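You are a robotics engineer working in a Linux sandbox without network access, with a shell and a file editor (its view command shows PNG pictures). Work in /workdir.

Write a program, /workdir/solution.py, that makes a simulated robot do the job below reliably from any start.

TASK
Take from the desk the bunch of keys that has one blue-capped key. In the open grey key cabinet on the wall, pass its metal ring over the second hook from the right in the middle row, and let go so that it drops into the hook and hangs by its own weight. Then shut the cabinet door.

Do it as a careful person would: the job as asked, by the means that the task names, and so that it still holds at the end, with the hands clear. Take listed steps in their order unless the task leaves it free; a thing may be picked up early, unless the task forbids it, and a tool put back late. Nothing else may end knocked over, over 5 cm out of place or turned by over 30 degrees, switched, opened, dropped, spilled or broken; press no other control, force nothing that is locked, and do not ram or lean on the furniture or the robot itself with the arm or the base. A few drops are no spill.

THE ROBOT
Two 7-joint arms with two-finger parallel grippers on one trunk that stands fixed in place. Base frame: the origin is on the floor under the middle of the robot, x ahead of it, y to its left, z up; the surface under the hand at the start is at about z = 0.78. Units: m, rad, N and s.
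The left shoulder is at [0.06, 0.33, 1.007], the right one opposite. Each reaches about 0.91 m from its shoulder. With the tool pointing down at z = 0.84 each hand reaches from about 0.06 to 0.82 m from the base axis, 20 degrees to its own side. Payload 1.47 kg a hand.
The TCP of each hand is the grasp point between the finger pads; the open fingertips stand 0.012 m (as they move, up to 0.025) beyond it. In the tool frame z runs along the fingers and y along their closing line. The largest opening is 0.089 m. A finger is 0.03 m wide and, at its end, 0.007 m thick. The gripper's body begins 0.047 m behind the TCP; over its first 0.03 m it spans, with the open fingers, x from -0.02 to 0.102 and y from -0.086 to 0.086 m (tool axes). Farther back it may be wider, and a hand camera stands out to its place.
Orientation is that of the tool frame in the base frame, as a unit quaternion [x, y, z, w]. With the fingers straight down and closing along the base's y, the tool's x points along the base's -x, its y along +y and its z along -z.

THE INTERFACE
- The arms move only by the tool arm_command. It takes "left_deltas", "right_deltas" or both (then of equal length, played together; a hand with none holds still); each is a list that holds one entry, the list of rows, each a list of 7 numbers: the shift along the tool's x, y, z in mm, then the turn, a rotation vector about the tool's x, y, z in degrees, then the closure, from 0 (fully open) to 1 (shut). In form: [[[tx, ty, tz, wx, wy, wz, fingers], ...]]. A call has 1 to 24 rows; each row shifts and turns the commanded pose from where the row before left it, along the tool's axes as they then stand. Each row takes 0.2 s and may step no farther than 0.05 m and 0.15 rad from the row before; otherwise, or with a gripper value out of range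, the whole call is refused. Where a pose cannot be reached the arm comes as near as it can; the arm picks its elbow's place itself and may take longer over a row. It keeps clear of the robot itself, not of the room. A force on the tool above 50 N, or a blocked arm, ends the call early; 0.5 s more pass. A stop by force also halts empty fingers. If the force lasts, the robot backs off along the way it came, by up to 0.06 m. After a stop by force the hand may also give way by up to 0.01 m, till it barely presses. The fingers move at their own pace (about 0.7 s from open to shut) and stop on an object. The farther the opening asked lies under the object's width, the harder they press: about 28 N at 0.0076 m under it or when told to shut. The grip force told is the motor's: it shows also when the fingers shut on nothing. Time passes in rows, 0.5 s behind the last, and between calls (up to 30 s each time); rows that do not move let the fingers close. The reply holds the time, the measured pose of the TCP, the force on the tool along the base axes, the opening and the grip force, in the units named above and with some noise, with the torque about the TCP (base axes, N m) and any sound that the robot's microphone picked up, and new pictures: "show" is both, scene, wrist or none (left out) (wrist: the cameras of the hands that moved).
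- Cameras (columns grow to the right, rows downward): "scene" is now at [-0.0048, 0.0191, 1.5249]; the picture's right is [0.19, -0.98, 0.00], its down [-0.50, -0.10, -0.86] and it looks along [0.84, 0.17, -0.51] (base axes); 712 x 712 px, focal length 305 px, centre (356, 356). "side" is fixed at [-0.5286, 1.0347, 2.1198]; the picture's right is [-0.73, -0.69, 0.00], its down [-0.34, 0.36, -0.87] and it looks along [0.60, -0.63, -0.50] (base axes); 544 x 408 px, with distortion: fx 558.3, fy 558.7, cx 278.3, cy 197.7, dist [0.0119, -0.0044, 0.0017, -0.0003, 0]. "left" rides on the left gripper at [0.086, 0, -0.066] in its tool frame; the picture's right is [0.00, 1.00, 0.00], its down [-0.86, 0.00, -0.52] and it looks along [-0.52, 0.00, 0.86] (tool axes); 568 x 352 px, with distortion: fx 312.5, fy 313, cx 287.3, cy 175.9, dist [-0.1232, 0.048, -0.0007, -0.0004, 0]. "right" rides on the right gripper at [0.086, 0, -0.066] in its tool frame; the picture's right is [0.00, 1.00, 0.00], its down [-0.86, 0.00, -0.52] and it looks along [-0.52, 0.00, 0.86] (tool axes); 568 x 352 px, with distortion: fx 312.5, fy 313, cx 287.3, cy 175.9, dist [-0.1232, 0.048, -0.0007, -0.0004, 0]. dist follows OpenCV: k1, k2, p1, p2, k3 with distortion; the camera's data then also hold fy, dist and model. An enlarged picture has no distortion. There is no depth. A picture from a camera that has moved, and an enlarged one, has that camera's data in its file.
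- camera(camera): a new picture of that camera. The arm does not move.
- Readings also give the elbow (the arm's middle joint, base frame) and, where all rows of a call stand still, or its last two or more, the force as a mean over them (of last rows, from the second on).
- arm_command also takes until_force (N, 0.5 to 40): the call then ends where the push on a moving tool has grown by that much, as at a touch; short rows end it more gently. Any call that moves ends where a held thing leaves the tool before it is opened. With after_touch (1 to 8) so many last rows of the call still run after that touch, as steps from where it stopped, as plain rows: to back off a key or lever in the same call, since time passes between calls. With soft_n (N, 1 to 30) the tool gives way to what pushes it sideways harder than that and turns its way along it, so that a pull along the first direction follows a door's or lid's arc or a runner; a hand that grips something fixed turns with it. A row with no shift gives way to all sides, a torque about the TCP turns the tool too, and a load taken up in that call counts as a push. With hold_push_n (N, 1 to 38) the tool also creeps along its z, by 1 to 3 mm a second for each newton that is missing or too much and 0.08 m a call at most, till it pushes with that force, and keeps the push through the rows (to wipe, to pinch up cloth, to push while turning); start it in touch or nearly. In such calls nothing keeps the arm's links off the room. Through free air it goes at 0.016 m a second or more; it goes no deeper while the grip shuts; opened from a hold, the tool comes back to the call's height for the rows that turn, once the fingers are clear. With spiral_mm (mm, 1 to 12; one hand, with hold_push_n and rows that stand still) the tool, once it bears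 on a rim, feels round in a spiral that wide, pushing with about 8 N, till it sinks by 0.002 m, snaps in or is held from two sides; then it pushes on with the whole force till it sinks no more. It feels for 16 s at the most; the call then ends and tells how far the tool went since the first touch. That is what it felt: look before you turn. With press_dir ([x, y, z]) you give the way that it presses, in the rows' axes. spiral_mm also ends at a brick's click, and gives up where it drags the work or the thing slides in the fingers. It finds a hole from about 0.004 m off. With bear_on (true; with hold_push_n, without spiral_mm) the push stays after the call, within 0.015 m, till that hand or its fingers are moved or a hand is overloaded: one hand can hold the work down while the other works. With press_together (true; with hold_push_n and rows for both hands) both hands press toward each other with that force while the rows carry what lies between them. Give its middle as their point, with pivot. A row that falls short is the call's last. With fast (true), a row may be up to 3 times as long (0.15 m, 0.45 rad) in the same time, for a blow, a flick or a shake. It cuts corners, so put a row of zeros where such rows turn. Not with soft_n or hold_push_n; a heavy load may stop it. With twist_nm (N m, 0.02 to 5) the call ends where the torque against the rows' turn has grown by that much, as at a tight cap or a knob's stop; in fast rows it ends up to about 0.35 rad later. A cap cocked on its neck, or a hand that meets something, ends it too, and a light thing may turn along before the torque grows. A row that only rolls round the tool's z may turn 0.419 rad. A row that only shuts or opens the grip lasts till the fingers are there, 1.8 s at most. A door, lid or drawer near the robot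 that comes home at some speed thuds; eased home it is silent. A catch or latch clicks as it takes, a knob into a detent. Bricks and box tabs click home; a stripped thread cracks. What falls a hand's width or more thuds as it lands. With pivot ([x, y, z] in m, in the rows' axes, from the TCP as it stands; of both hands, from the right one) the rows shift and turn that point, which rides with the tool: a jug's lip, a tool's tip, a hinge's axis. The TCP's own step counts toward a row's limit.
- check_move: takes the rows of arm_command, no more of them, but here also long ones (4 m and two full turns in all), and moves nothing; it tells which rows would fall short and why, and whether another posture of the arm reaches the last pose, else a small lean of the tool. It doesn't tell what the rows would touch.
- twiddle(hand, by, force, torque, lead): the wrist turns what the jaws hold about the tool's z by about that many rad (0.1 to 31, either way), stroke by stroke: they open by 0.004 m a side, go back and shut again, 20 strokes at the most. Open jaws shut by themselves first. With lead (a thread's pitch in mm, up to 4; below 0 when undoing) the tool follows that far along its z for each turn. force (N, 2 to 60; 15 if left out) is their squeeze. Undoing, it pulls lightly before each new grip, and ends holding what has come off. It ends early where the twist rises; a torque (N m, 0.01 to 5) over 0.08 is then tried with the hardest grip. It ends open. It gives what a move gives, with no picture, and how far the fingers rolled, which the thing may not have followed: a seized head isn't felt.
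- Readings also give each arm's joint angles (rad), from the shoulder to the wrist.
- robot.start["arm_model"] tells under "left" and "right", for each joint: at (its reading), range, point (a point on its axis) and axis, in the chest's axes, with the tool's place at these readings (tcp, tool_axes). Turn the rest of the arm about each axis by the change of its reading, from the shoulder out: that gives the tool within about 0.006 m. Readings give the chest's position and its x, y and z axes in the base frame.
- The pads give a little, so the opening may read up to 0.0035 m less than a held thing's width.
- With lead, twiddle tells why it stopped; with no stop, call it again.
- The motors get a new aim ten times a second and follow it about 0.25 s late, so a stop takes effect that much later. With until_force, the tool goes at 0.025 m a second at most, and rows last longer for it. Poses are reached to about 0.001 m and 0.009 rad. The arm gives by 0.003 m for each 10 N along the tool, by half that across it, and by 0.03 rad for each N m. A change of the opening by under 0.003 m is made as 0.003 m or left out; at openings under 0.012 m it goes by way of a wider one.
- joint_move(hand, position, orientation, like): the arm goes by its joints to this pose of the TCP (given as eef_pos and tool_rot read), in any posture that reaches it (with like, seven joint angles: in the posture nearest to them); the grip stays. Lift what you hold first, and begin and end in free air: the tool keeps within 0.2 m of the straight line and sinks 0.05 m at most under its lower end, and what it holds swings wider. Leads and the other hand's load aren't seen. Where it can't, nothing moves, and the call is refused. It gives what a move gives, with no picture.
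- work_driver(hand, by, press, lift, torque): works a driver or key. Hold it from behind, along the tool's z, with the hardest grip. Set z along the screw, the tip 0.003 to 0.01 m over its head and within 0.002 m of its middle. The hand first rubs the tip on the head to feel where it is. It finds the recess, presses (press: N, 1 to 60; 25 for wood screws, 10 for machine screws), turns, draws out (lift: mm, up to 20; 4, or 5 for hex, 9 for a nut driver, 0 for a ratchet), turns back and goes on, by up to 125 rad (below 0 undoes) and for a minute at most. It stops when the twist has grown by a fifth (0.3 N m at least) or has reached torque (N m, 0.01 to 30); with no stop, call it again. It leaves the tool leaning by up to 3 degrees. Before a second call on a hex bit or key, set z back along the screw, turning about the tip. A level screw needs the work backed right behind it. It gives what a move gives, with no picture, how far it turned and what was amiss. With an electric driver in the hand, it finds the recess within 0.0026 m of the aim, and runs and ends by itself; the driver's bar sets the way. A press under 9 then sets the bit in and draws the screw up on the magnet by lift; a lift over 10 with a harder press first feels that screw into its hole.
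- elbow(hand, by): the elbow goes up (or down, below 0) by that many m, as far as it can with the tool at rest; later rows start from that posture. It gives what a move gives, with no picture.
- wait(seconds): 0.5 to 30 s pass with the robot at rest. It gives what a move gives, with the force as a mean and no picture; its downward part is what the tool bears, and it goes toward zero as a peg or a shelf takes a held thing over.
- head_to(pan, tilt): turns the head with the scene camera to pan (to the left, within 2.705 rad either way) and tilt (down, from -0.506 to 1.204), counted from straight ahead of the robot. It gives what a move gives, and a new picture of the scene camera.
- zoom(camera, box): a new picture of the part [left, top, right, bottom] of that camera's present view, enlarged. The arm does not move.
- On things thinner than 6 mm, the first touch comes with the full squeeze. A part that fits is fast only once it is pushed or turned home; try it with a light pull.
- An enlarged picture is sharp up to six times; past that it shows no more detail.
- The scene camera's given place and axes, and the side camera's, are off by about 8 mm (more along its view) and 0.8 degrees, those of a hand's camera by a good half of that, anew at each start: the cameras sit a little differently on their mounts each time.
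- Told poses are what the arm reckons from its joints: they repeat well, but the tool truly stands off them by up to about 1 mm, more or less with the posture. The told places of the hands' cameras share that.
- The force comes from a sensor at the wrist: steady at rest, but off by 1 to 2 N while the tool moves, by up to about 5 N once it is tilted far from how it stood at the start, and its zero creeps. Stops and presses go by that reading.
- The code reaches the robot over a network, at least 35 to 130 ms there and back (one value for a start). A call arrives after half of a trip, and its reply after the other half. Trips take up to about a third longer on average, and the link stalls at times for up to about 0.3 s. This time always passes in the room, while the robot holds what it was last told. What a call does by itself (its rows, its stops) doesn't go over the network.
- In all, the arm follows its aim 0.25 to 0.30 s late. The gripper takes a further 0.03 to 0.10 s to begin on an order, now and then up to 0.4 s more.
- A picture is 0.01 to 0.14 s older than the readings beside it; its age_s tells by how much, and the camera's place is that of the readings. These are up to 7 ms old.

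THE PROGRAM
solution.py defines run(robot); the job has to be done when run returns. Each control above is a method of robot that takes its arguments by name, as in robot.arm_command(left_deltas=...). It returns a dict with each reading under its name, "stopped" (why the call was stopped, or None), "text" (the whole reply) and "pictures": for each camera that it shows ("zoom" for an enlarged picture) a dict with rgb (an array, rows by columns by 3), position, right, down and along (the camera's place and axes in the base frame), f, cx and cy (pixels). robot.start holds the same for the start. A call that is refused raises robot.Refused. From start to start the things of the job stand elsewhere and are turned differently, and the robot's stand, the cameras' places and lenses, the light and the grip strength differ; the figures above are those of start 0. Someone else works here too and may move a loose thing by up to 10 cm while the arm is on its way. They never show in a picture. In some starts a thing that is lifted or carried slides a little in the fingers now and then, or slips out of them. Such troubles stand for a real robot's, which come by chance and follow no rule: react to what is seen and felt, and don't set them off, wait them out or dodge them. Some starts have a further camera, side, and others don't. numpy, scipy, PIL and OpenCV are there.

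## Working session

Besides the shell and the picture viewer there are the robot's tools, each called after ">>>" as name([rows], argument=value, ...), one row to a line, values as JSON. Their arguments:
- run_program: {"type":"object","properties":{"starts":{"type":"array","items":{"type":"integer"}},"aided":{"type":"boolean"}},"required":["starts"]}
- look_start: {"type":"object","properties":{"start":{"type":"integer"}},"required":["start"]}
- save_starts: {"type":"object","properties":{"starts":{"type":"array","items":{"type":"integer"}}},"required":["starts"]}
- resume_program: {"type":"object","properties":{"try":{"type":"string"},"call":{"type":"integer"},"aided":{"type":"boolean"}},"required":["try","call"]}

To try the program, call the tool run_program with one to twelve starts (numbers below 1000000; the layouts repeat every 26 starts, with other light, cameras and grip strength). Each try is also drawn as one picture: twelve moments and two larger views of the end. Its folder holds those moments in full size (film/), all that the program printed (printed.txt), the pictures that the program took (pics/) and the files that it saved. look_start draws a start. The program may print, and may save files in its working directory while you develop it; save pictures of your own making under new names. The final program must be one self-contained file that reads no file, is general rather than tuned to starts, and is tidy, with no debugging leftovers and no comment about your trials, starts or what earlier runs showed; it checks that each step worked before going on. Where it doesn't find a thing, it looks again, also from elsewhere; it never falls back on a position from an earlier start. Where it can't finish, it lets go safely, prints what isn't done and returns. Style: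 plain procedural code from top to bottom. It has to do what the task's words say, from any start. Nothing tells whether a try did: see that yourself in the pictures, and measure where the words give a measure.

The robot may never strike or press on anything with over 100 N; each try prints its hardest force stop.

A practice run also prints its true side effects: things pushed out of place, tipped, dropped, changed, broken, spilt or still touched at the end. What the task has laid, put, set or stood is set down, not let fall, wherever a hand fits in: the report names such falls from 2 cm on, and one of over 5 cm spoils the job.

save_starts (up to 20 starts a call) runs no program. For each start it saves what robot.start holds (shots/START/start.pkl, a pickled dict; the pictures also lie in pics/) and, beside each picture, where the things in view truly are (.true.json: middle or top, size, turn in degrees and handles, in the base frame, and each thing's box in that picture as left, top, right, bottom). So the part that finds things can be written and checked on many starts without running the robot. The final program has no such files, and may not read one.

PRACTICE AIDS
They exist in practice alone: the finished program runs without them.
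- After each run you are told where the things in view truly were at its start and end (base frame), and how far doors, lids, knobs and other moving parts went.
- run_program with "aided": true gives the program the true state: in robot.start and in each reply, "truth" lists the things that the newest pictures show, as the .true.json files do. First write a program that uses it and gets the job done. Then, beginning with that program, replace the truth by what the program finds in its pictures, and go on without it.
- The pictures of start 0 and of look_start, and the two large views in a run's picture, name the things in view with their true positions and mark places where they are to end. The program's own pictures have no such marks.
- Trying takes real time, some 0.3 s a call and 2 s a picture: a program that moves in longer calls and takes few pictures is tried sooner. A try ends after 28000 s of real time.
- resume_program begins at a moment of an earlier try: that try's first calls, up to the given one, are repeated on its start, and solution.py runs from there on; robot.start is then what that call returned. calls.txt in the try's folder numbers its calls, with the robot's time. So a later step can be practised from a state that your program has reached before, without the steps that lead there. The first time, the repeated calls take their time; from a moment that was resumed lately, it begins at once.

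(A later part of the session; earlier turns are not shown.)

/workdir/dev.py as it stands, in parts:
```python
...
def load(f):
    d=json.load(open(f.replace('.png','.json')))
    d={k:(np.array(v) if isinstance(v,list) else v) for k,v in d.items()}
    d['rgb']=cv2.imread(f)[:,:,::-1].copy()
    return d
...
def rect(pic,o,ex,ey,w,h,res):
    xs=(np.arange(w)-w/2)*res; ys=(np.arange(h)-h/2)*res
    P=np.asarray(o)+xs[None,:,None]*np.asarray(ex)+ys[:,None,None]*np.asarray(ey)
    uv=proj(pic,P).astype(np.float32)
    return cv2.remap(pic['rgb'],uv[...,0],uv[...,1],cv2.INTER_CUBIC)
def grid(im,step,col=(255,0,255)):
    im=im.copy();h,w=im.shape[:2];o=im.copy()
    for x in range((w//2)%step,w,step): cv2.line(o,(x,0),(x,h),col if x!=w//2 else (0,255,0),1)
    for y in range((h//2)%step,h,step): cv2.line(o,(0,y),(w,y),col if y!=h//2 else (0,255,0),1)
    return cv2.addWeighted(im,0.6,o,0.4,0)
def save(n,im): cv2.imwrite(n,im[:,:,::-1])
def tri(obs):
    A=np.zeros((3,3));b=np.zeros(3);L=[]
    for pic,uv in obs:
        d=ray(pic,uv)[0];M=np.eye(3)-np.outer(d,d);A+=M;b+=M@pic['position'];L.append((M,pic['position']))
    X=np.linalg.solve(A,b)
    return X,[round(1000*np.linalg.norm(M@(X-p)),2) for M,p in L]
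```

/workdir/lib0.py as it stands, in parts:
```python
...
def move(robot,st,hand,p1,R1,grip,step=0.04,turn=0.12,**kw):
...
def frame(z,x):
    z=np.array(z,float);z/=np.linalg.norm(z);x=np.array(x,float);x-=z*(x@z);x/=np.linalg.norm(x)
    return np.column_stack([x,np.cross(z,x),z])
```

View /workdir/v/a.png

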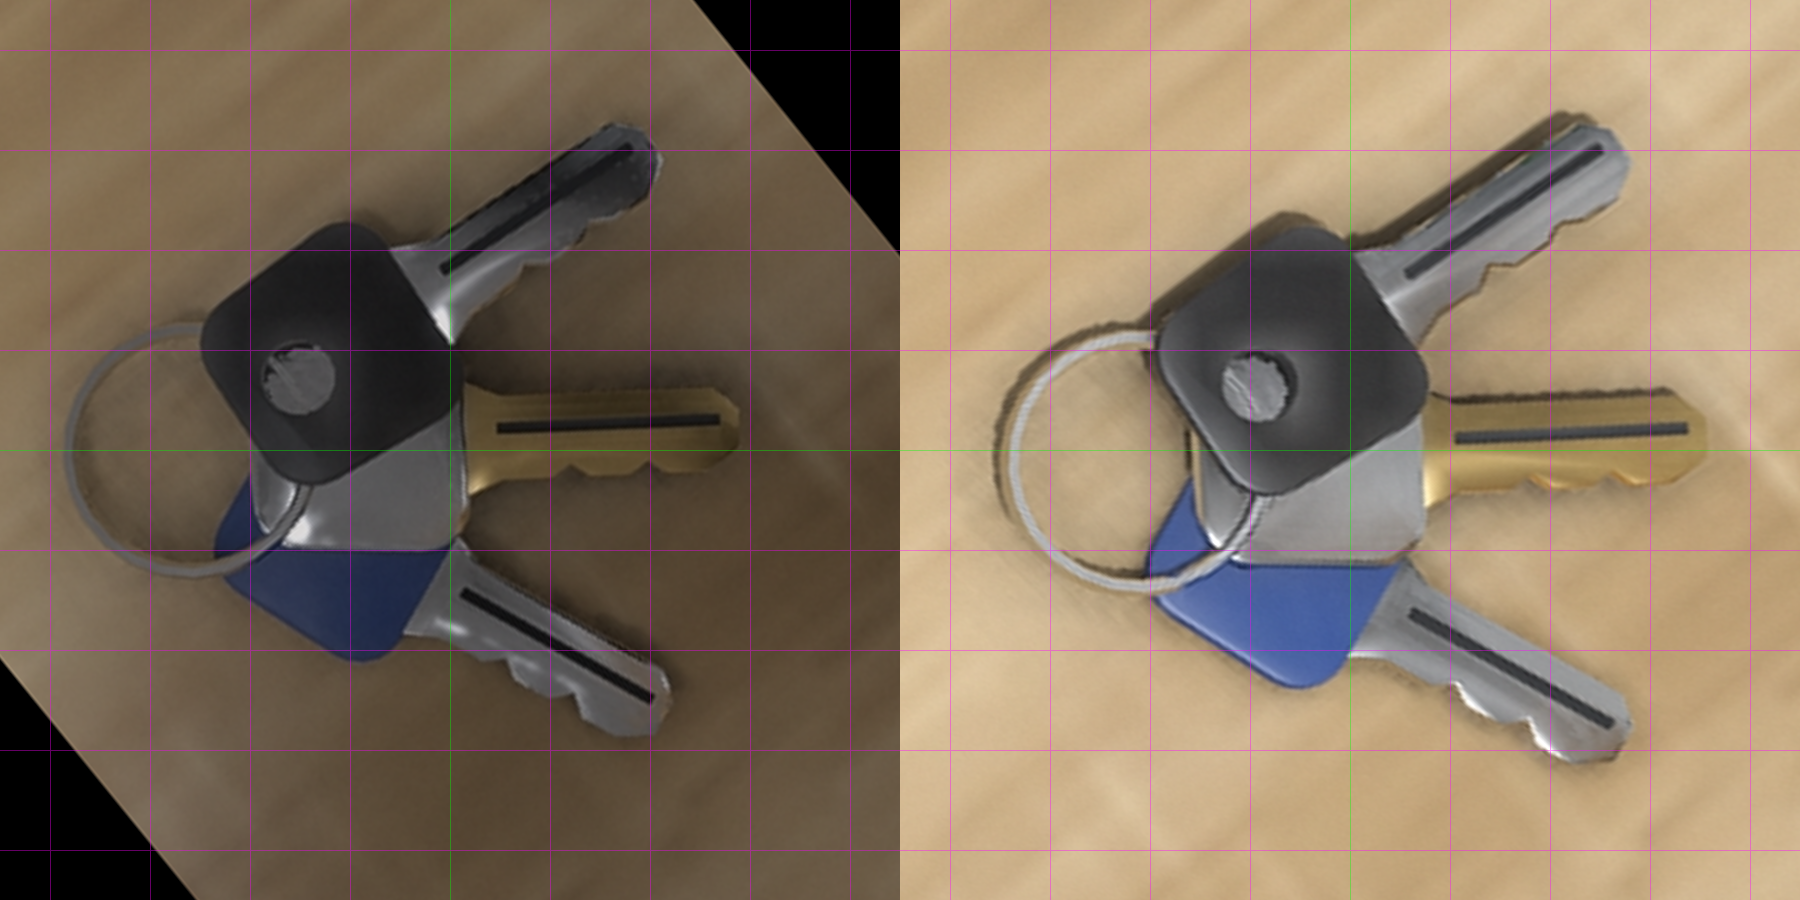

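```bash
cd /workdir; cat lib0.py > solution.py; cat >> solution.py <<'E'
def brief(st,h='right'):
    print('   ',st['time'],st[h+'_eef_pos'],st[h+'_tool_rot'],'F',st[h+'_contact_force'],'w',st[h+'_width'],st[h+'_grasp_force'],st[h+'_joint angles'],st['stopped'])
def run(robot):
    st=robot.start
    T={t['name']:t for t in st['truth']}
    K=np.array(T['bunch of keys']['centre']); H=np.array(T['middle fourth key hook']['top']); yaw=np.radians(T['bunch of keys']['yaw'])
    cam=np.array([0.086,0,-0.066])
    R=frame([0,0,-1],[-1,0,0])
    st=move(robot,st,'right',[0.4,-0.2,1.25],frame([1,0,-1],[0,0,-1]),0)
    for az,el,d in ((0,0,0.2),(35,0,0.2),(-30,0,0.2),(0,-25,0.2),(0,25,0.2)):
        a,e=np.radians([az,el])
        al=np.array([np.cos(a)*np.cos(e),np.sin(a)*np.cos(e),np.sin(e)])
        Rc=frame(al,[0,0,-1])@Rot.from_rotvec([0,np.radians(31.1),0]).as_matrix()
        st=move(robot,st,'right',H-al*d-Rc@cam,Rc,0)
        brief(st)
        r=robot.zoom(camera='right',box=[287-47,176-29,287+47,176+29])
    st=move(robot,st,'right',[0.4,-0.15,1.15],R,0)
    for g in (0,0.2,0.35,0.45,0.55,0.8):
        st=move(robot,st,'right',[0.3,0.05,0.815],R,g)
        st=robot.arm_command(right_deltas=[[[0,0,0,0,0,0,g]]*3])
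        brief(st)
        st=robot.arm_command(right_deltas=[[[0,0,2,0,0,0,g]]*16],until_force=3)
        brief(st)
        if g==0.35: print(st['text'])
        st=robot.wait(seconds=0.5)
        brief(st)
        st=move(robot,st,'right',[0.3,0.05,0.815],R,g)
    ex=np.array([np.cos(yaw),np.sin(yaw),0])
    Rg=frame([0,0,-1],-ex)
    G=K-0.009*ex
    st=move(robot,st,'right',[0.3,0.05,0.86],R,0.35)
    st=move(robot,st,'right',[G[0],G[1],0.86],Rg,0.35,show='wrist')
    st=move(robot,st,'right',[G[0],G[1],0.815],Rg,0.35,show='wrist')
    st=robot.arm_command(right_deltas=[[[0,0,2,0,0,0,0.35]]*16],until_force=3,show='wrist')
    brief(st)
    st=robot.arm_command(right_deltas=[[[0,0,-1.5,0,0,0,0.35]]])
    brief(st)
    st=robot.arm_command(right_deltas=[[[0,0,0,0,0,0,0.7]]*2],show='wrist')
    brief(st)
    st=robot.arm_command(right_deltas=[[[0,0,-10,0,0,0,0.7]]*5],show='wrist')
    brief(st)
    print(st['truth'][0])
    r=robot.zoom(camera='right',box=[287-150,176-60,287+150,176+170])
    st=move(robot,st,'right',[0.4,-0.1,1.2],frame([0,0,-1],[0,-1,0]),0.7)
    brief(st)
    st=move(robot,st,'right',[0.5,-0.1,1.35],frame([1,0,-0.35],[0,0,1]),0.7,show='both')
    brief(st)
    r=robot.zoom(camera='right',box=[287-150,176-60,287+150,176+170])
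    print([t for t in st['truth'] if 'bunch' in t['name']])
E
```

```text
(no output)
```

>>> run_program(starts=[1], aided=true)

```text
start 1: the program ran to its end; ended at 76 s after 54 calls; force stops 0; side effects: none; picture: runs/003_start1/film.png
truly, at the start (base frame, m): bunch of keys middle [0.289, -0.099, 0.783], turned -39.0 degrees; middle fourth key hook top [0.766, -0.053, 1.388], turned -90.0 degrees; key cabinet door middle [0.563, 0.18, 1.38], turned to 105.0 degrees (shut 0.0, open 105.0); right code wheel middle [0.713, 0.39, 1.308], turned to 0.0 degrees (shut 0.0, open 300.0); middle code wheel middle [0.713, 0.45, 1.308], turned to 0.0 degrees (shut 0.0, open 300.0); key safe door middle [0.723, 0.449, 1.283], turned to 0.0 degrees (shut 0.0, open 110.0); alarm test key middle [0.355, 0.302, 0.806], slid to -0.0 (shut 0.0, open 0.002); alarm battery flap middle [0.407, 0.33, 0.805], turned to -0.0 degrees (shut 0.0, open 110.0); left code wheel middle [0.713, 0.51, 1.308], turned to 0.0 degrees (shut 0.0, open 300.0); carbon monoxide alarm middle [0.375, 0.33, 0.792], turned -90.0 degrees; alkaline battery middle [0.399, 0.328, 0.791], turned -90.0 degrees; key card middle [0.34, -0.34, 0.781], turned -104.0 degrees
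truly, at the end (base frame, m): bunch of keys middle [0.345, -0.102, 0.783], turned -16.0 degrees; middle fourth key hook top [0.766, -0.053, 1.388], turned -90.0 degrees; key cabinet door middle [0.563, 0.18, 1.38], turned to 105.0 degrees (shut 0.0, open 105.0); terminal C key middle [0.449, -0.121, 0.816], slid to -0.0 (shut 0.0, open 0.002); terminal 0 key middle [0.449, -0.15, 0.816], slid to -0.0 (shut 0.0, open 0.002); terminal 7 key middle [0.474, -0.121, 0.816], slid to -0.0 (shut 0.0, open 0.002); terminal 8 key middle [0.474, -0.15, 0.816], slid to -0.0 (shut 0.0, open 0.002); terminal OK key middle [0.449, -0.179, 0.816], slid to -0.0 (shut 0.0, open 0.002); terminal 4 key middle [0.499, -0.121, 0.816], slid to -0.0 (shut 0.0, open 0.002); terminal 9 key middle [0.474, -0.179, 0.816], slid to -0.0 (shut 0.0, open 0.002); terminal 5 key middle [0.499, -0.15, 0.816], slid to -0.0 (shut 0.0, open 0.002); terminal 1 key middle [0.524, -0.121, 0.816], slid to -0.0 (shut 0.0, open 0.002); terminal 6 key middle [0.499, -0.179, 0.816], slid to -0.0 (shut 0.0, open 0.002); terminal 2 key middle [0.524, -0.15, 0.816], slid to -0.0 (shut 0.0, open 0.002); terminal 3 key middle [0.524, -0.179, 0.816], slid to -0.0 (shut 0.0, open 0.002); print key middle [0.565, 0.075, 0.867], slid to -0.0 (shut 0.0, open 0.002)
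truly, parts that move: key cabinet door turns from 0 (shut) to 105 (open) degrees: 105 at the start, 105 to 105 on the way, 105 at the end; right code wheel turns from 0 (shut) to 300 (open) degrees: 0 at the start, 0 to 0 on the way, 0 at the end; middle code wheel turns from 0 (shut) to 300 (open) degrees: 0 at the start, 0 to 0 on the way, 0 at the end; key safe door turns from 0 (shut) to 110 (open) degrees: 0 at the start, 0 to 0 on the way, 0 at the end; alarm test key slides from 0 (shut) to 2 (open) mm: -0 at the start, -0 to -0 on the way, -0 at the end; alarm battery flap turns from 0 (shut) to 110 (open) degrees: -0 at the start, -0 to -0 on the way, -0 at the end; left code wheel turns from 0 (shut) to 300 (open) degrees: 0 at the start, 0 to 0 on the way, 0 at the end; terminal OK key slides from 0 (shut) to 2 (open) mm: -0 at the start, -0 to -0 on the way, -0 at the end
.604] stopped in row 8 (right hand): the force on the tool changed by as much as was asked; the commanded pose now lies on the row's line, as far along as the tool got
    51.0 [0.3006, 0.0494, 0.804] [-0.001, 1.0, 0.0, -0.003] F [0.4, 0.2, 0.1] w 0.0399 0.1 [-0.175, 0.557, 1.203, 2.265, -0.742, 0.812, -1.609] None
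    54.6 [0.2994, 0.0501, 0.8155] [0.004, 1.0, -0.001, -0.002] F [0.0, 0.2, 0.1] w 0.0179 0.1 [-0.204, 0.536, 1.243, 2.262, -0.709, 0.831, -1.62] None
    56.6 [0.2996, 0.0506, 0.8052] [0.004, 1.0, -0.001, -0.002] F [0.4, 0.4, 0.4] w 0.0179 0.0 [-0.171, 0.552, 1.203, 2.264, -0.735, 0.812, -1.602] stopped in row 7 (right hand): the force on the tool changed by as much as was asked; the commanded pose now lies on the row's line, as far along as the tool got
    57.8 [0.2996, 0.0506, 0.8052] [0.004, 1.0, -0.001, -0.002] F [0.4, 0.5, 0.0] w 0.0179 0.1 [-0.171, 0.552, 1.203, 2.264, -0.735, 0.812, -1.602] None
    65.2 [0.2823, -0.0936, 0.8013] [0.332, 0.943, -0.001, 0.0] F [0.4, -0.4, 0.7] w 0.0581 0.0 [-1.134, 0.417, 1.855, 2.719, -0.681, 0.667, -1.152] stopped in row 9 (right hand): the force on the tool changed by as much as was asked; the commanded pose now lies on the row's line, as far along as the tool got
    66.1 [0.2822, -0.0934, 0.8021] [0.332, 0.943, -0.002, 0.0] F [0.6, 0.2, -0.1] w 0.0581 0.1 [-1.14, 0.421, 1.859, 2.717, -0.681, 0.672, -1.152] None
    67.5 [0.2839, -0.0916, 0.8063] [0.332, 0.943, -0.002, 0.0] F [1.1, 1.3, 8.7] w 0.0372 24.2 [-1.14, 0.428, 1.869, 2.705, -0.674, 0.691, -1.154] None
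    69.2 [0.2825, -0.0935, 0.8534] [0.332, 0.943, -0.001, 0.0] F [0.7, -0.2, 0.1] w 0.0372 24.1 [-1.272, 0.6, 2.065, 2.67, -0.679, 0.913, -1.127] None
{'name': 'bunch of keys', 'centre': [0.286, -0.104, 0.831], 'size': [0.07, 0.064, 0.007], 'yaw': -46.0, 'tilt': 2, 'foot_top_z': [0.826, 0.835]}
STOP stopped in row 8 (right hand): the held thing left the tool; the commanded pose is now the measured one
    71.5 [0.3259, -0.096, 0.9808] [-0.076, 0.997, -0.001, 0.001] F [0.5, -0.1, 0.0] w 0.027 0.1 [-1.164, 0.845, 2.168, 2.344, -0.679, 1.408, -1.96] stopped in row 8 (right hand): the held thing left the tool; the commanded pose is now the measured one
    75.7 [0.4062, -0.0983, 1.1501] [-0.577, 0.728, -0.371, 0.001] F [0.5, 0.0, 0.5] w 0.027 0.0 [-0.143, 1.075, 2.183, 1.705, -1.524, 2.681, -3.058] None
[{'name': 'bunch of keys', 'centre': [0.345, -0.102, 0.783], 'size': [0.07, 0.064, 0.007], 'yaw': -16.0, 'tilt': 0, 'foot_top_z': [0.78, 0.787]}]
```

```bash
cd /workdir; cut -c1-210 runs/003_start1/printed.txt | grep -v '^left_' | head -60; ls runs/003_start1/pics/*.png | xargs -n1 basename | tr '\n' ' '
```

```text
    4.7 [0.6609, -0.053, 1.4233] [-0.002, 0.872, 0.0, 0.49] F [0.8, 0.1, 0.3] w 0.0889 0.0 [0.723, 0.553, -0.436, 0.414, -0.171, 1.265, -2.717] None
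    7.1 [0.6839, -0.1077, 1.4276] [-0.246, 0.835, 0.14, 0.472] F [0.1, -0.4, 0.1] w 0.0889 0.1 [-0.284, 0.756, 1.854, 0.667, -1.234, 1.307, -3.063] None
    9.1 [0.6814, -0.067, 1.4254] [-0.062, 0.869, 0.037, 0.49] F [0.4, 0.1, 0.4] w 0.0889 0.0 [0.271, 0.691, 1.421, 0.326, -1.576, 1.421, -2.728] None
    10.1 [0.6813, -0.0669, 1.4254] [-0.063, 0.869, 0.037, 0.49] F [0.4, -0.1, 0.2] w 0.0889 0.1 [0.271, 0.691, 1.421, 0.326, -1.576, 1.421, -2.73] None
    11.9 [0.6594, -0.0534, 1.3819] [-0.002, 0.744, 0.0, 0.668] F [0.1, 0.1, 0.3] w 0.0889 0.1 [-0.73, 0.291, 1.539, 1.47, -1.628, 0.801, -1.801] None
    19.6 [0.2997, 0.0501, 0.8145] [0.0, 1.0, -0.001, -0.001] F [0.2, 0.1, -0.1] w 0.0889 0.0 [-0.208, 0.548, 1.248, 2.262, -0.726, 0.838, -1.614] None
    22.9 [0.2998, 0.0497, 0.7921] [0.0, 1.0, -0.001, -0.001] F [0.3, -0.1, 0.6] w 0.0889 0.5 [-0.145, 0.581, 1.166, 2.265, -0.785, 0.794, -1.578] stopped in row 13 (right hand): the force on the tool changed by
    24.0 [0.2997, 0.0498, 0.7921] [0.0, 1.0, -0.001, -0.001] F [0.4, 0.2, 0.2] w 0.0889 0.3 [-0.145, 0.583, 1.166, 2.265, -0.785, 0.796, -1.578] None
    27.0 [0.3004, 0.0499, 0.8156] [-0.001, 1.0, -0.001, -0.001] F [0.0, 0.4, 0.1] w 0.0707 0.1 [-0.209, 0.543, 1.25, 2.26, -0.721, 0.838, -1.62] None
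    29.8 [0.3006, 0.0503, 0.7983] [0.0, 1.0, -0.001, -0.001] F [0.5, -0.1, 1.4] w 0.0707 0.1 [-0.157, 0.571, 1.183, 2.264, -0.766, 0.805, -1.592] stopped in row 11 (right hand): the force on the tool changed by
    30.9 [0.3006, 0.0503, 0.7984] [-0.001, 1.0, -0.001, -0.001] F [0.4, 0.1, 0.9] w 0.0707 0.1 [-0.157, 0.571, 1.183, 2.262, -0.766, 0.805, -1.592] None
    34.4 [0.3011, 0.0497, 0.8149] [-0.001, 1.0, 0.001, 0.001] F [0.5, 0.3, -0.2] w 0.0581 0.1 [-0.209, 0.539, 1.246, 2.265, -0.723, 0.827, -1.62] None
    36.8 [0.3009, 0.0499, 0.8012] [-0.001, 1.0, 0.0, 0.001] F [0.2, 0.4, 0.7] w 0.0581 0.4 [-0.168, 0.56, 1.194, 2.267, -0.757, 0.805, -1.597] stopped in row 9 (right hand): the force on the tool changed by as 
time: 36.8
right_eef_pos: [0.3009, 0.0499, 0.8012]
right_tool_rot: [-0.001, 1.0, 0.0, 0.001]
right_contact_force: [0.2, 0.4, 0.7]
right_wrist_torque: [-0.07, 0.02, 0.01]
right_width: 0.0581
right_grasp_force: 0.4
right_joint angles: [-0.168, 0.56, 1.194, 2.267, -0.757, 0.805, -1.597]
right_elbow: [0.2378, -0.3108, 1.245]
right joints allow a turn about the tool's z of: [5.061, -1.745]
chest position: [0.0, 0.0002, 1.007]
chest axes: [[1.0, 0.0, 0.0], [0.0, 1.0, 0.0], [0.0, 0.0, 1.0]]
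head pan, tilt: [0.124, 0.562]
stopped in row 9 (right hand): the force on the tool changed by as much as was asked; the commanded pose now lies on the row's line, as far along as the tool got
    37.9 [0.3009, 0.0499, 0.8012] [-0.001, 1.0, 0.0, 0.001] F [0.0, 0.5, 0.6] w 0.0581 0.0 [-0.168, 0.56, 1.194, 2.267, -0.757, 0.803, -1.597] None
    40.9 [0.2996, 0.0503, 0.8151] [0.003, 1.0, 0.0, -0.003] F [0.0, 0.3, -0.2] w 0.0486 0.1 [-0.206, 0.541, 1.244, 2.262, -0.712, 0.833, -1.618] None
    43.1 [0.2999, 0.0502, 0.8029] [0.003, 1.0, 0.0, -0.003] F [0.1, 0.4, 0.5] w 0.0486 0.1 [-0.171, 0.56, 1.197, 2.264, -0.744, 0.81, -1.599] stopped in row 8 (right hand): the force on the tool changed by as m
    44.2 [0.2999, 0.0502, 0.8029] [0.003, 1.0, 0.0, -0.003] F [0.0, 0.4, 0.2] w 0.0486 0.1 [-0.169, 0.56, 1.197, 2.264, -0.744, 0.81, -1.599] None
    47.7 [0.3008, 0.0501, 0.8147] [-0.001, 1.0, 0.0, 0.002] F [0.4, 0.4, -0.1] w 0.0399 0.1 [-0.204, 0.536, 1.243, 2.265, -0.719, 0.826, -1.621] None
    49.9 [0.3011, 0.0494, 0.804] [-0.001, 1.0, 0.0, 0.002] F [0.3, -0.1, 0.9] w 0.0399 0.1 [-0.175, 0.55, 1.201, 2.269, -0.749, 0.806, -1.604] stopped in row 8 (right hand): the force on the tool changed by as 
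    51.0 [0.3006, 0.0494, 0.804] [-0.001, 1.0, 0.0, -0.003] F [0.4, 0.2, 0.1] w 0.0399 0.1 [-0.175, 0.557, 1.203, 2.265, -0.742, 0.812, -1.609] None
    54.6 [0.2994, 0.0501, 0.8155] [0.004, 1.0, -0.001, -0.002] F [0.0, 0.2, 0.1] w 0.0179 0.1 [-0.204, 0.536, 1.243, 2.262, -0.709, 0.831, -1.62] None
    56.6 [0.2996, 0.0506, 0.8052] [0.004, 1.0, -0.001, -0.002] F [0.4, 0.4, 0.4] w 0.0179 0.0 [-0.171, 0.552, 1.203, 2.264, -0.735, 0.812, -1.602] stopped in row 7 (right hand): the force on the tool changed by
    57.8 [0.2996, 0.0506, 0.8052] [0.004, 1.0, -0.001, -0.002] F [0.4, 0.5, 0.0] w 0.0179 0.1 [-0.171, 0.552, 1.203, 2.264, -0.735, 0.812, -1.602] None
    65.2 [0.2823, -0.0936, 0.8013] [0.332, 0.943, -0.001, 0.0] F [0.4, -0.4, 0.7] w 0.0581 0.0 [-1.134, 0.417, 1.855, 2.719, -0.681, 0.667, -1.152] stopped in row 9 (right hand): the force on the tool changed b
    66.1 [0.2822, -0.0934, 0.8021] [0.332, 0.943, -0.002, 0.0] F [0.6, 0.2, -0.1] w 0.0581 0.1 [-1.14, 0.421, 1.859, 2.717, -0.681, 0.672, -1.152] None
    67.5 [0.2839, -0.0916, 0.8063] [0.332, 0.943, -0.002, 0.0] F [1.1, 1.3, 8.7] w 0.0372 24.2 [-1.14, 0.428, 1.869, 2.705, -0.674, 0.691, -1.154] None
    69.2 [0.2825, -0.0935, 0.8534] [0.332, 0.943, -0.001, 0.0] F [0.7, -0.2, 0.1] w 0.0372 24.1 [-1.272, 0.6, 2.065, 2.67, -0.679, 0.913, -1.127] None
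{'name': 'bunch of keys', 'centre': [0.286, -0.104, 0.831], 'size': [0.07, 0.064, 0.007], 'yaw': -46.0, 'tilt': 2, 'foot_top_z': [0.826, 0.835]}
STOP stopped in row 8 (right hand): the held thing left the tool; the commanded pose is now the measured one
    71.5 [0.3259, -0.096, 0.9808] [-0.076, 0.997, -0.001, 0.001] F [0.5, -0.1, 0.0] w 0.027 0.1 [-1.164, 0.845, 2.168, 2.344, -0.679, 1.408, -1.96] stopped in row 8 (right hand): the held thing left the tool; t
    75.7 [0.4062, -0.0983, 1.1501] [-0.577, 0.728, -0.371, 0.001] F [0.5, 0.0, 0.5] w 0.027 0.0 [-0.143, 1.075, 2.183, 1.705, -1.524, 2.681, -3.058] None
[{'name': 'bunch of keys', 'centre': [0.345, -0.102, 0.783], 'size': [0.07, 0.064, 0.007], 'yaw': -16.0, 'tilt': 0, 'foot_top_z': [0.78, 0.787]}]
000_left.png 000_right.png 000_scene.png 000_side.png 003_zoom.png 006_zoom.png 008_zoom.png 010_zoom.png 012_zoom.png 052_right.png 054_right.png 055_right.png 057_right.png 059_right.png 060_zoom.png 064_right.png 064_scene.png 065_zoom.png 
```

```bash
cd /workdir; python3 -c "
import cv2,numpy as np
d='runs/003_start1/pics/'
ims=[cv2.resize(cv2.imread(d+f+'.png'),(568,352)) for f in '003_zoom 006_zoom 008_zoom 010_zoom 012_zoom 052_right 054_right 055_right 057_right 059_right 060_zoom 064_right'.split()]
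g=np.vstack([np.hstack(ims[i:i+3]) for i in (0,3,6,9)])
cv2.imwrite('v/b.png',g)
"
```

```text
(no output)
```

View /workdir/v/b.png

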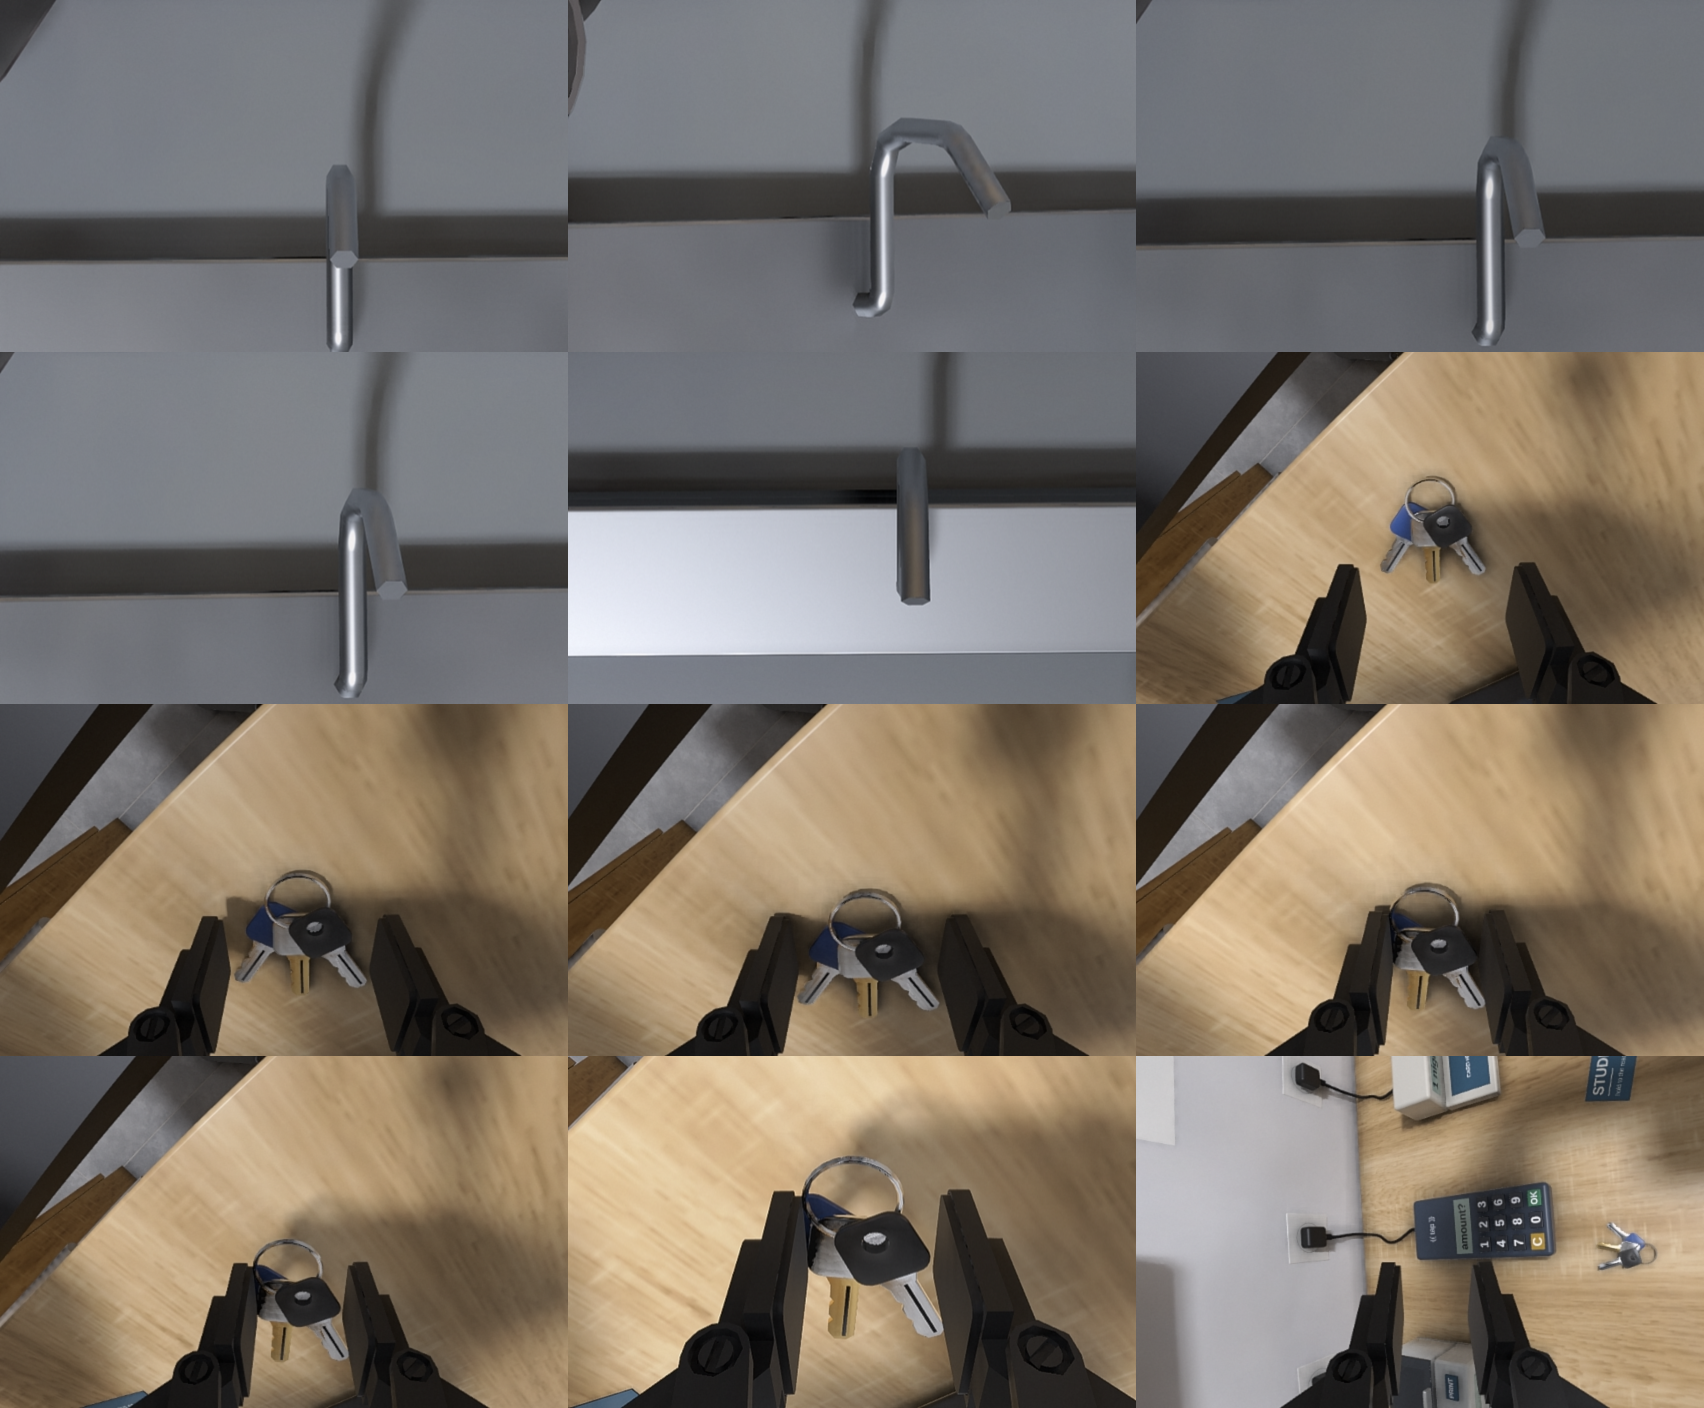

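```bash
cd /workdir; python3 -c "
from dev import *
d='runs/003_start1/pics/'
im=load(d+'060_zoom.png')['rgb']
im=np.clip(255*(im/255.)**0.6,0,255).astype(np.uint8)
save('v/a.png',cv2.resize(im[80:330,170:440],None,fx=4,fy=4,interpolation=cv2.INTER_CUBIC))
P={f:load(d+f+'_zoom.png') for f in ['003','006','008','010','012']}
tip=[('003',(344,259)),('006',(997-568,210)),('008',(1530-1136,238)),('012',(916-568,601-352))]
print('tip',tri([(P[f],uv) for f,uv in tip]))
X,_=tri([(P[f],uv) for f,uv in tip])
ims=[grid(rect(P['006'],[0.766,X[1],1.39],[-1,0,0],[0,0,-1],800,800,0.00005),100)]
save('v/b.png',np.hstack(ims))
"
```

```text
tip (array([ 0.75229995, -0.04746874,  1.39192392]), [np.float64(0.21), np.float64(0.57), np.float64(0.44), np.float64(0.64)])
```

View /workdir/v/a.png

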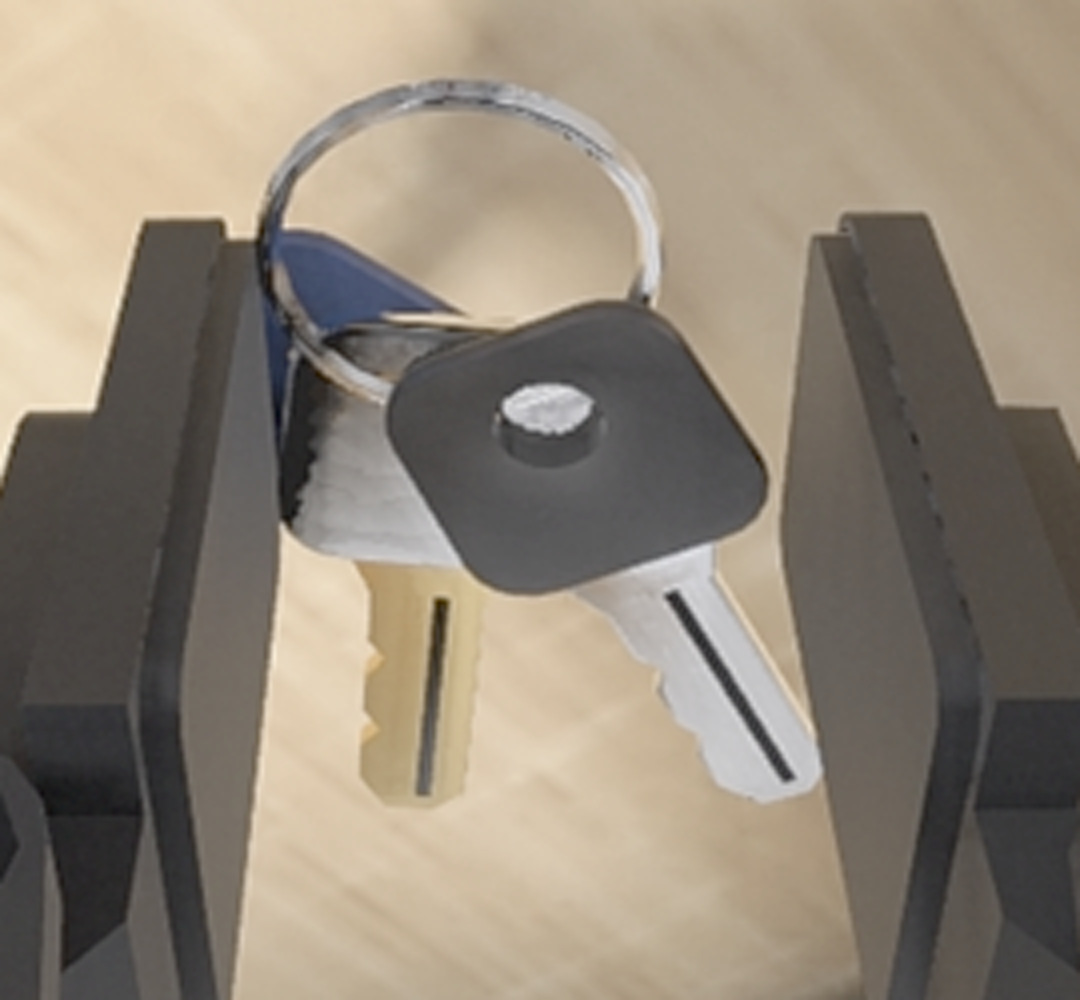

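View /workdir/v/b.png

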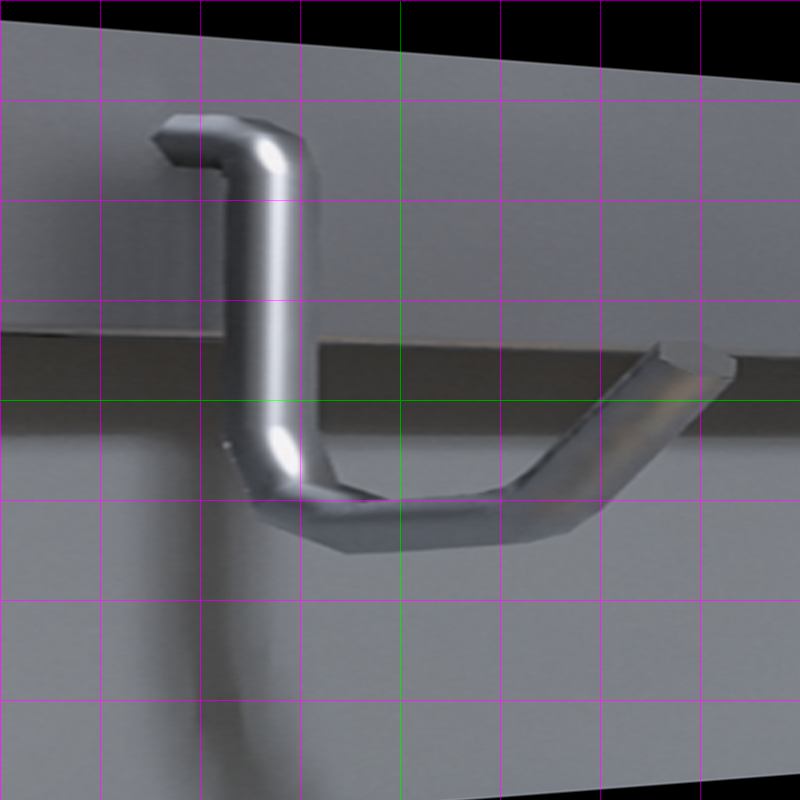

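```bash
cd /workdir; cat > kin.py <<'E'
import numpy as np, pickle
from scipy.spatial.transform import Rotation as Rot
from scipy.optimize import least_squares
def fk(model,q,chest=np.array([0,0,1.007])):
    R=np.eye(3);t=np.zeros(3);pts=[];axes=[]
    for qi,a0,p,ax in zip(q,model['at'],model['point'],model['axis']):
        p=np.array(p);ax=np.array(ax)/np.linalg.norm(ax)
        pts.append(R@p+t+chest);axes.append(R@ax)
        Ri=Rot.from_rotvec(ax*(qi-a0)).as_matrix()
        t=t+R@(p-Ri@p);R=R@Ri
    return R@np.array(model['tcp'])+t+chest,R@np.array(model['tool_axes']).T,np.array(pts),np.array(axes)
def ik(model,p,R,like,w=0.01,margin=0.1):
    lo,hi=np.array(model['range']).T;lo=lo+margin;hi=hi-margin
    def res(q):
        P,Q,_,_=fk(model,q)
        return np.r_[(P-p)*3,Rot.from_matrix(Q@R.T).as_rotvec(),w*(q-like)]
    s=least_squares(res,np.clip(like,lo+1e-3,hi-1e-3),bounds=(lo,hi))
    r=res(s.x)
    return s.x,np.linalg.norm(r[:3])/3,np.linalg.norm(r[3:6])
E
python3 -c "
from kin import *
from lib0 import frame
np.set_printoptions(precision=3,suppress=True,linewidth=150)
st=pickle.load(open('shots/1/start.pkl','rb'));M=st['arm_model']
print(fk(M['right'],[-0.208, 0.548, 1.248, 2.262, -0.726, 0.838, -1.614]))
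for h in ('left','right'):
    print(h,fk(M[h],np.zeros(7))[:2],fk(M[h],np.zeros(7))[2],fk(M[h],np.zeros(7))[3])
for s in range(13):
    st=pickle.load(open(f'shots/{s}/start.pkl','rb'))
    out=[]
    for h in ('left','right'):
        pic=st['pictures'][h];R=Rot.from_quat(st[h+'_tool_rot']).as_matrix()
        out+=[R.T@(pic['position']-st[h+'_eef_pos'])*1000,R.T@pic['along'],pic['f']]
    print(s,*out,st['pictures']['scene']['f'],st['pictures']['scene']['rgb'].shape,st['pictures']['left']['rgb'].shape)
"
```

```text
(array([0.3  , 0.05 , 0.814]), array([[-1.   , -0.   , -0.003],
       [-0.   ,  1.   , -0.003],
       [ 0.003, -0.003, -1.   ]]), array([[ 0.06 , -0.33 ,  1.007],
       [ 0.06 , -0.33 ,  1.007],
       [ 0.209, -0.362,  1.257],
       [ 0.234, -0.316,  1.248],
       [ 0.297, -0.025,  1.061],
       [ 0.297, -0.025,  1.061],
       [ 0.3  ,  0.05 ,  0.964]]), array([[ 0.   ,  0.   ,  1.   ],
       [ 0.207,  0.978,  0.   ],
       [ 0.51 , -0.108,  0.854],
       [-0.727,  0.478,  0.494],
       [ 0.03 ,  0.74 , -0.671],
       [-0.999,  0.043,  0.003],
       [-0.003, -0.003, -1.   ]]))
left (array([-0.041,  0.33 ,  1.889]), array([[-1., -0., -0.],
       [ 0., -1.,  0.],
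       [-0.,  0.,  1.]])) [[ 0.06   0.33   1.007]
 [ 0.06   0.33   1.007]
 [ 0.06   0.33   1.3  ]
 [ 0.113  0.33   1.3  ]
 [ 0.035  0.33   1.643]
 [ 0.035  0.33   1.643]
 [-0.041  0.33   1.739]] [[ 0.  0. -1.]
 [ 0.  1.  0.]
 [ 0.  0. -1.]
 [ 0.  1. -0.]
 [ 0. -0. -1.]
 [ 0.  1. -0.]
 [ 0. -0. -1.]]
right (array([-0.041, -0.33 ,  1.889]), array([[-1., -0., -0.],
       [ 0., -1., -0.],
       [-0., -0.,  1.]])) [[ 0.06  -0.33   1.007]
 [ 0.06  -0.33   1.007]
 [ 0.06  -0.33   1.3  ]
 [ 0.112 -0.33   1.3  ]
 [ 0.035 -0.33   1.642]
 [ 0.035 -0.33   1.642]
 [-0.041 -0.33   1.739]] [[ 0.  0.  1.]
 [ 0.  1.  0.]
 [-0.  0.  1.]
 [-0.  1. -0.]
 [-0.  0.  1.]
 [ 0.  1.  0.]
 [-0. -0.  1.]]
0 [ 87.      0.166 -66.8  ] [-0.516  0.002  0.856] 312.5 [ 85.1  -0.4 -66. ] [-0.517  0.     0.856] 312.5 304.7 (712, 712, 3) (352, 568, 3)
1 [ 87.3     0.334 -66.502] [-0.517 -0.     0.856] 312.5 [ 85.3    -0.832 -66.198] [-0.516 -0.001  0.856] 312.5 281.7 (712, 712, 3) (352, 568, 3)
2 [ 87.234   0.2   -66.926] [-0.518 -0.001  0.855] 312.5 [ 85.402  -0.729 -66.2  ] [-0.518 -0.002  0.856] 312.5 273.1 (712, 712, 3) (352, 568, 3)
3 [ 87.565   0.541 -67.076] [-0.516  0.001  0.856] 312.5 [ 85.2  -0.5 -66.3] [-0.516  0.001  0.856] 312.5 324.7 (712, 712, 3) (352, 568, 3)
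4 [ 87.2   0.4 -66.7] [-0.516 -0.002  0.856] 312.5 [ 85.2  -0.7 -66.1] [-0.516 -0.003  0.856] 312.5 274.5 (712, 712, 3) (352, 568, 3)
5 [ 87.399   0.375 -67.   ] [-0.519 -0.001  0.855] 312.5 [ 85.3    -0.933 -66.298] [-0.518  0.001  0.856] 312.5 281.4 (712, 712, 3) (352, 568, 3)
6 [ 87.266   0.4   -66.875] [-0.516 -0.001  0.857] 312.5 [ 85.47   -0.765 -66.175] [-0.516 -0.001  0.857] 312.5 320.7 (712, 712, 3) (352, 568, 3)
7 [ 87.6     0.366 -67.201] [-0.517  0.001  0.856] 312.5 [ 85.5  -0.4 -65.8] [-0.516 -0.     0.856] 312.5 290.0 (712, 712, 3) (352, 568, 3)
8 [ 87.166   0.166 -66.975] [-0.516  0.002  0.857] 312.5 [ 85.699  -0.671 -66.1  ] [-0.517  0.001  0.856] 312.5 303.9 (712, 712, 3) (352, 568, 3)
9 [ 87.232   0.516 -66.849] [-0.516 -0.001  0.856] 312.5 [ 85.3  -0.6 -66.1] [-0.517  0.     0.856] 312.5 312.7 (712, 712, 3) (352, 568, 3)
10 [ 87.266   0.341 -66.975] [-0.517 -0.001  0.856] 312.5 [ 85.4  -0.5 -66.2] [-0.517 -0.002  0.856] 312.5 275.2 (712, 712, 3) (352, 568, 3)
11 [ 87.199   0.541 -66.701] [-0.519  0.001  0.855] 312.5 [ 83.124  -0.724 -61.933] [-0.519 -0.     0.855] 312.5 304.5 (712, 712, 3) (352, 568, 3)
12 [ 87.5     0.191 -66.8  ] [-0.518  0.001  0.855] 312.5 [ 85.501  -0.561 -65.999] [-0.517 -0.     0.856] 312.5 289.0 (712, 712, 3) (352, 568, 3)
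```

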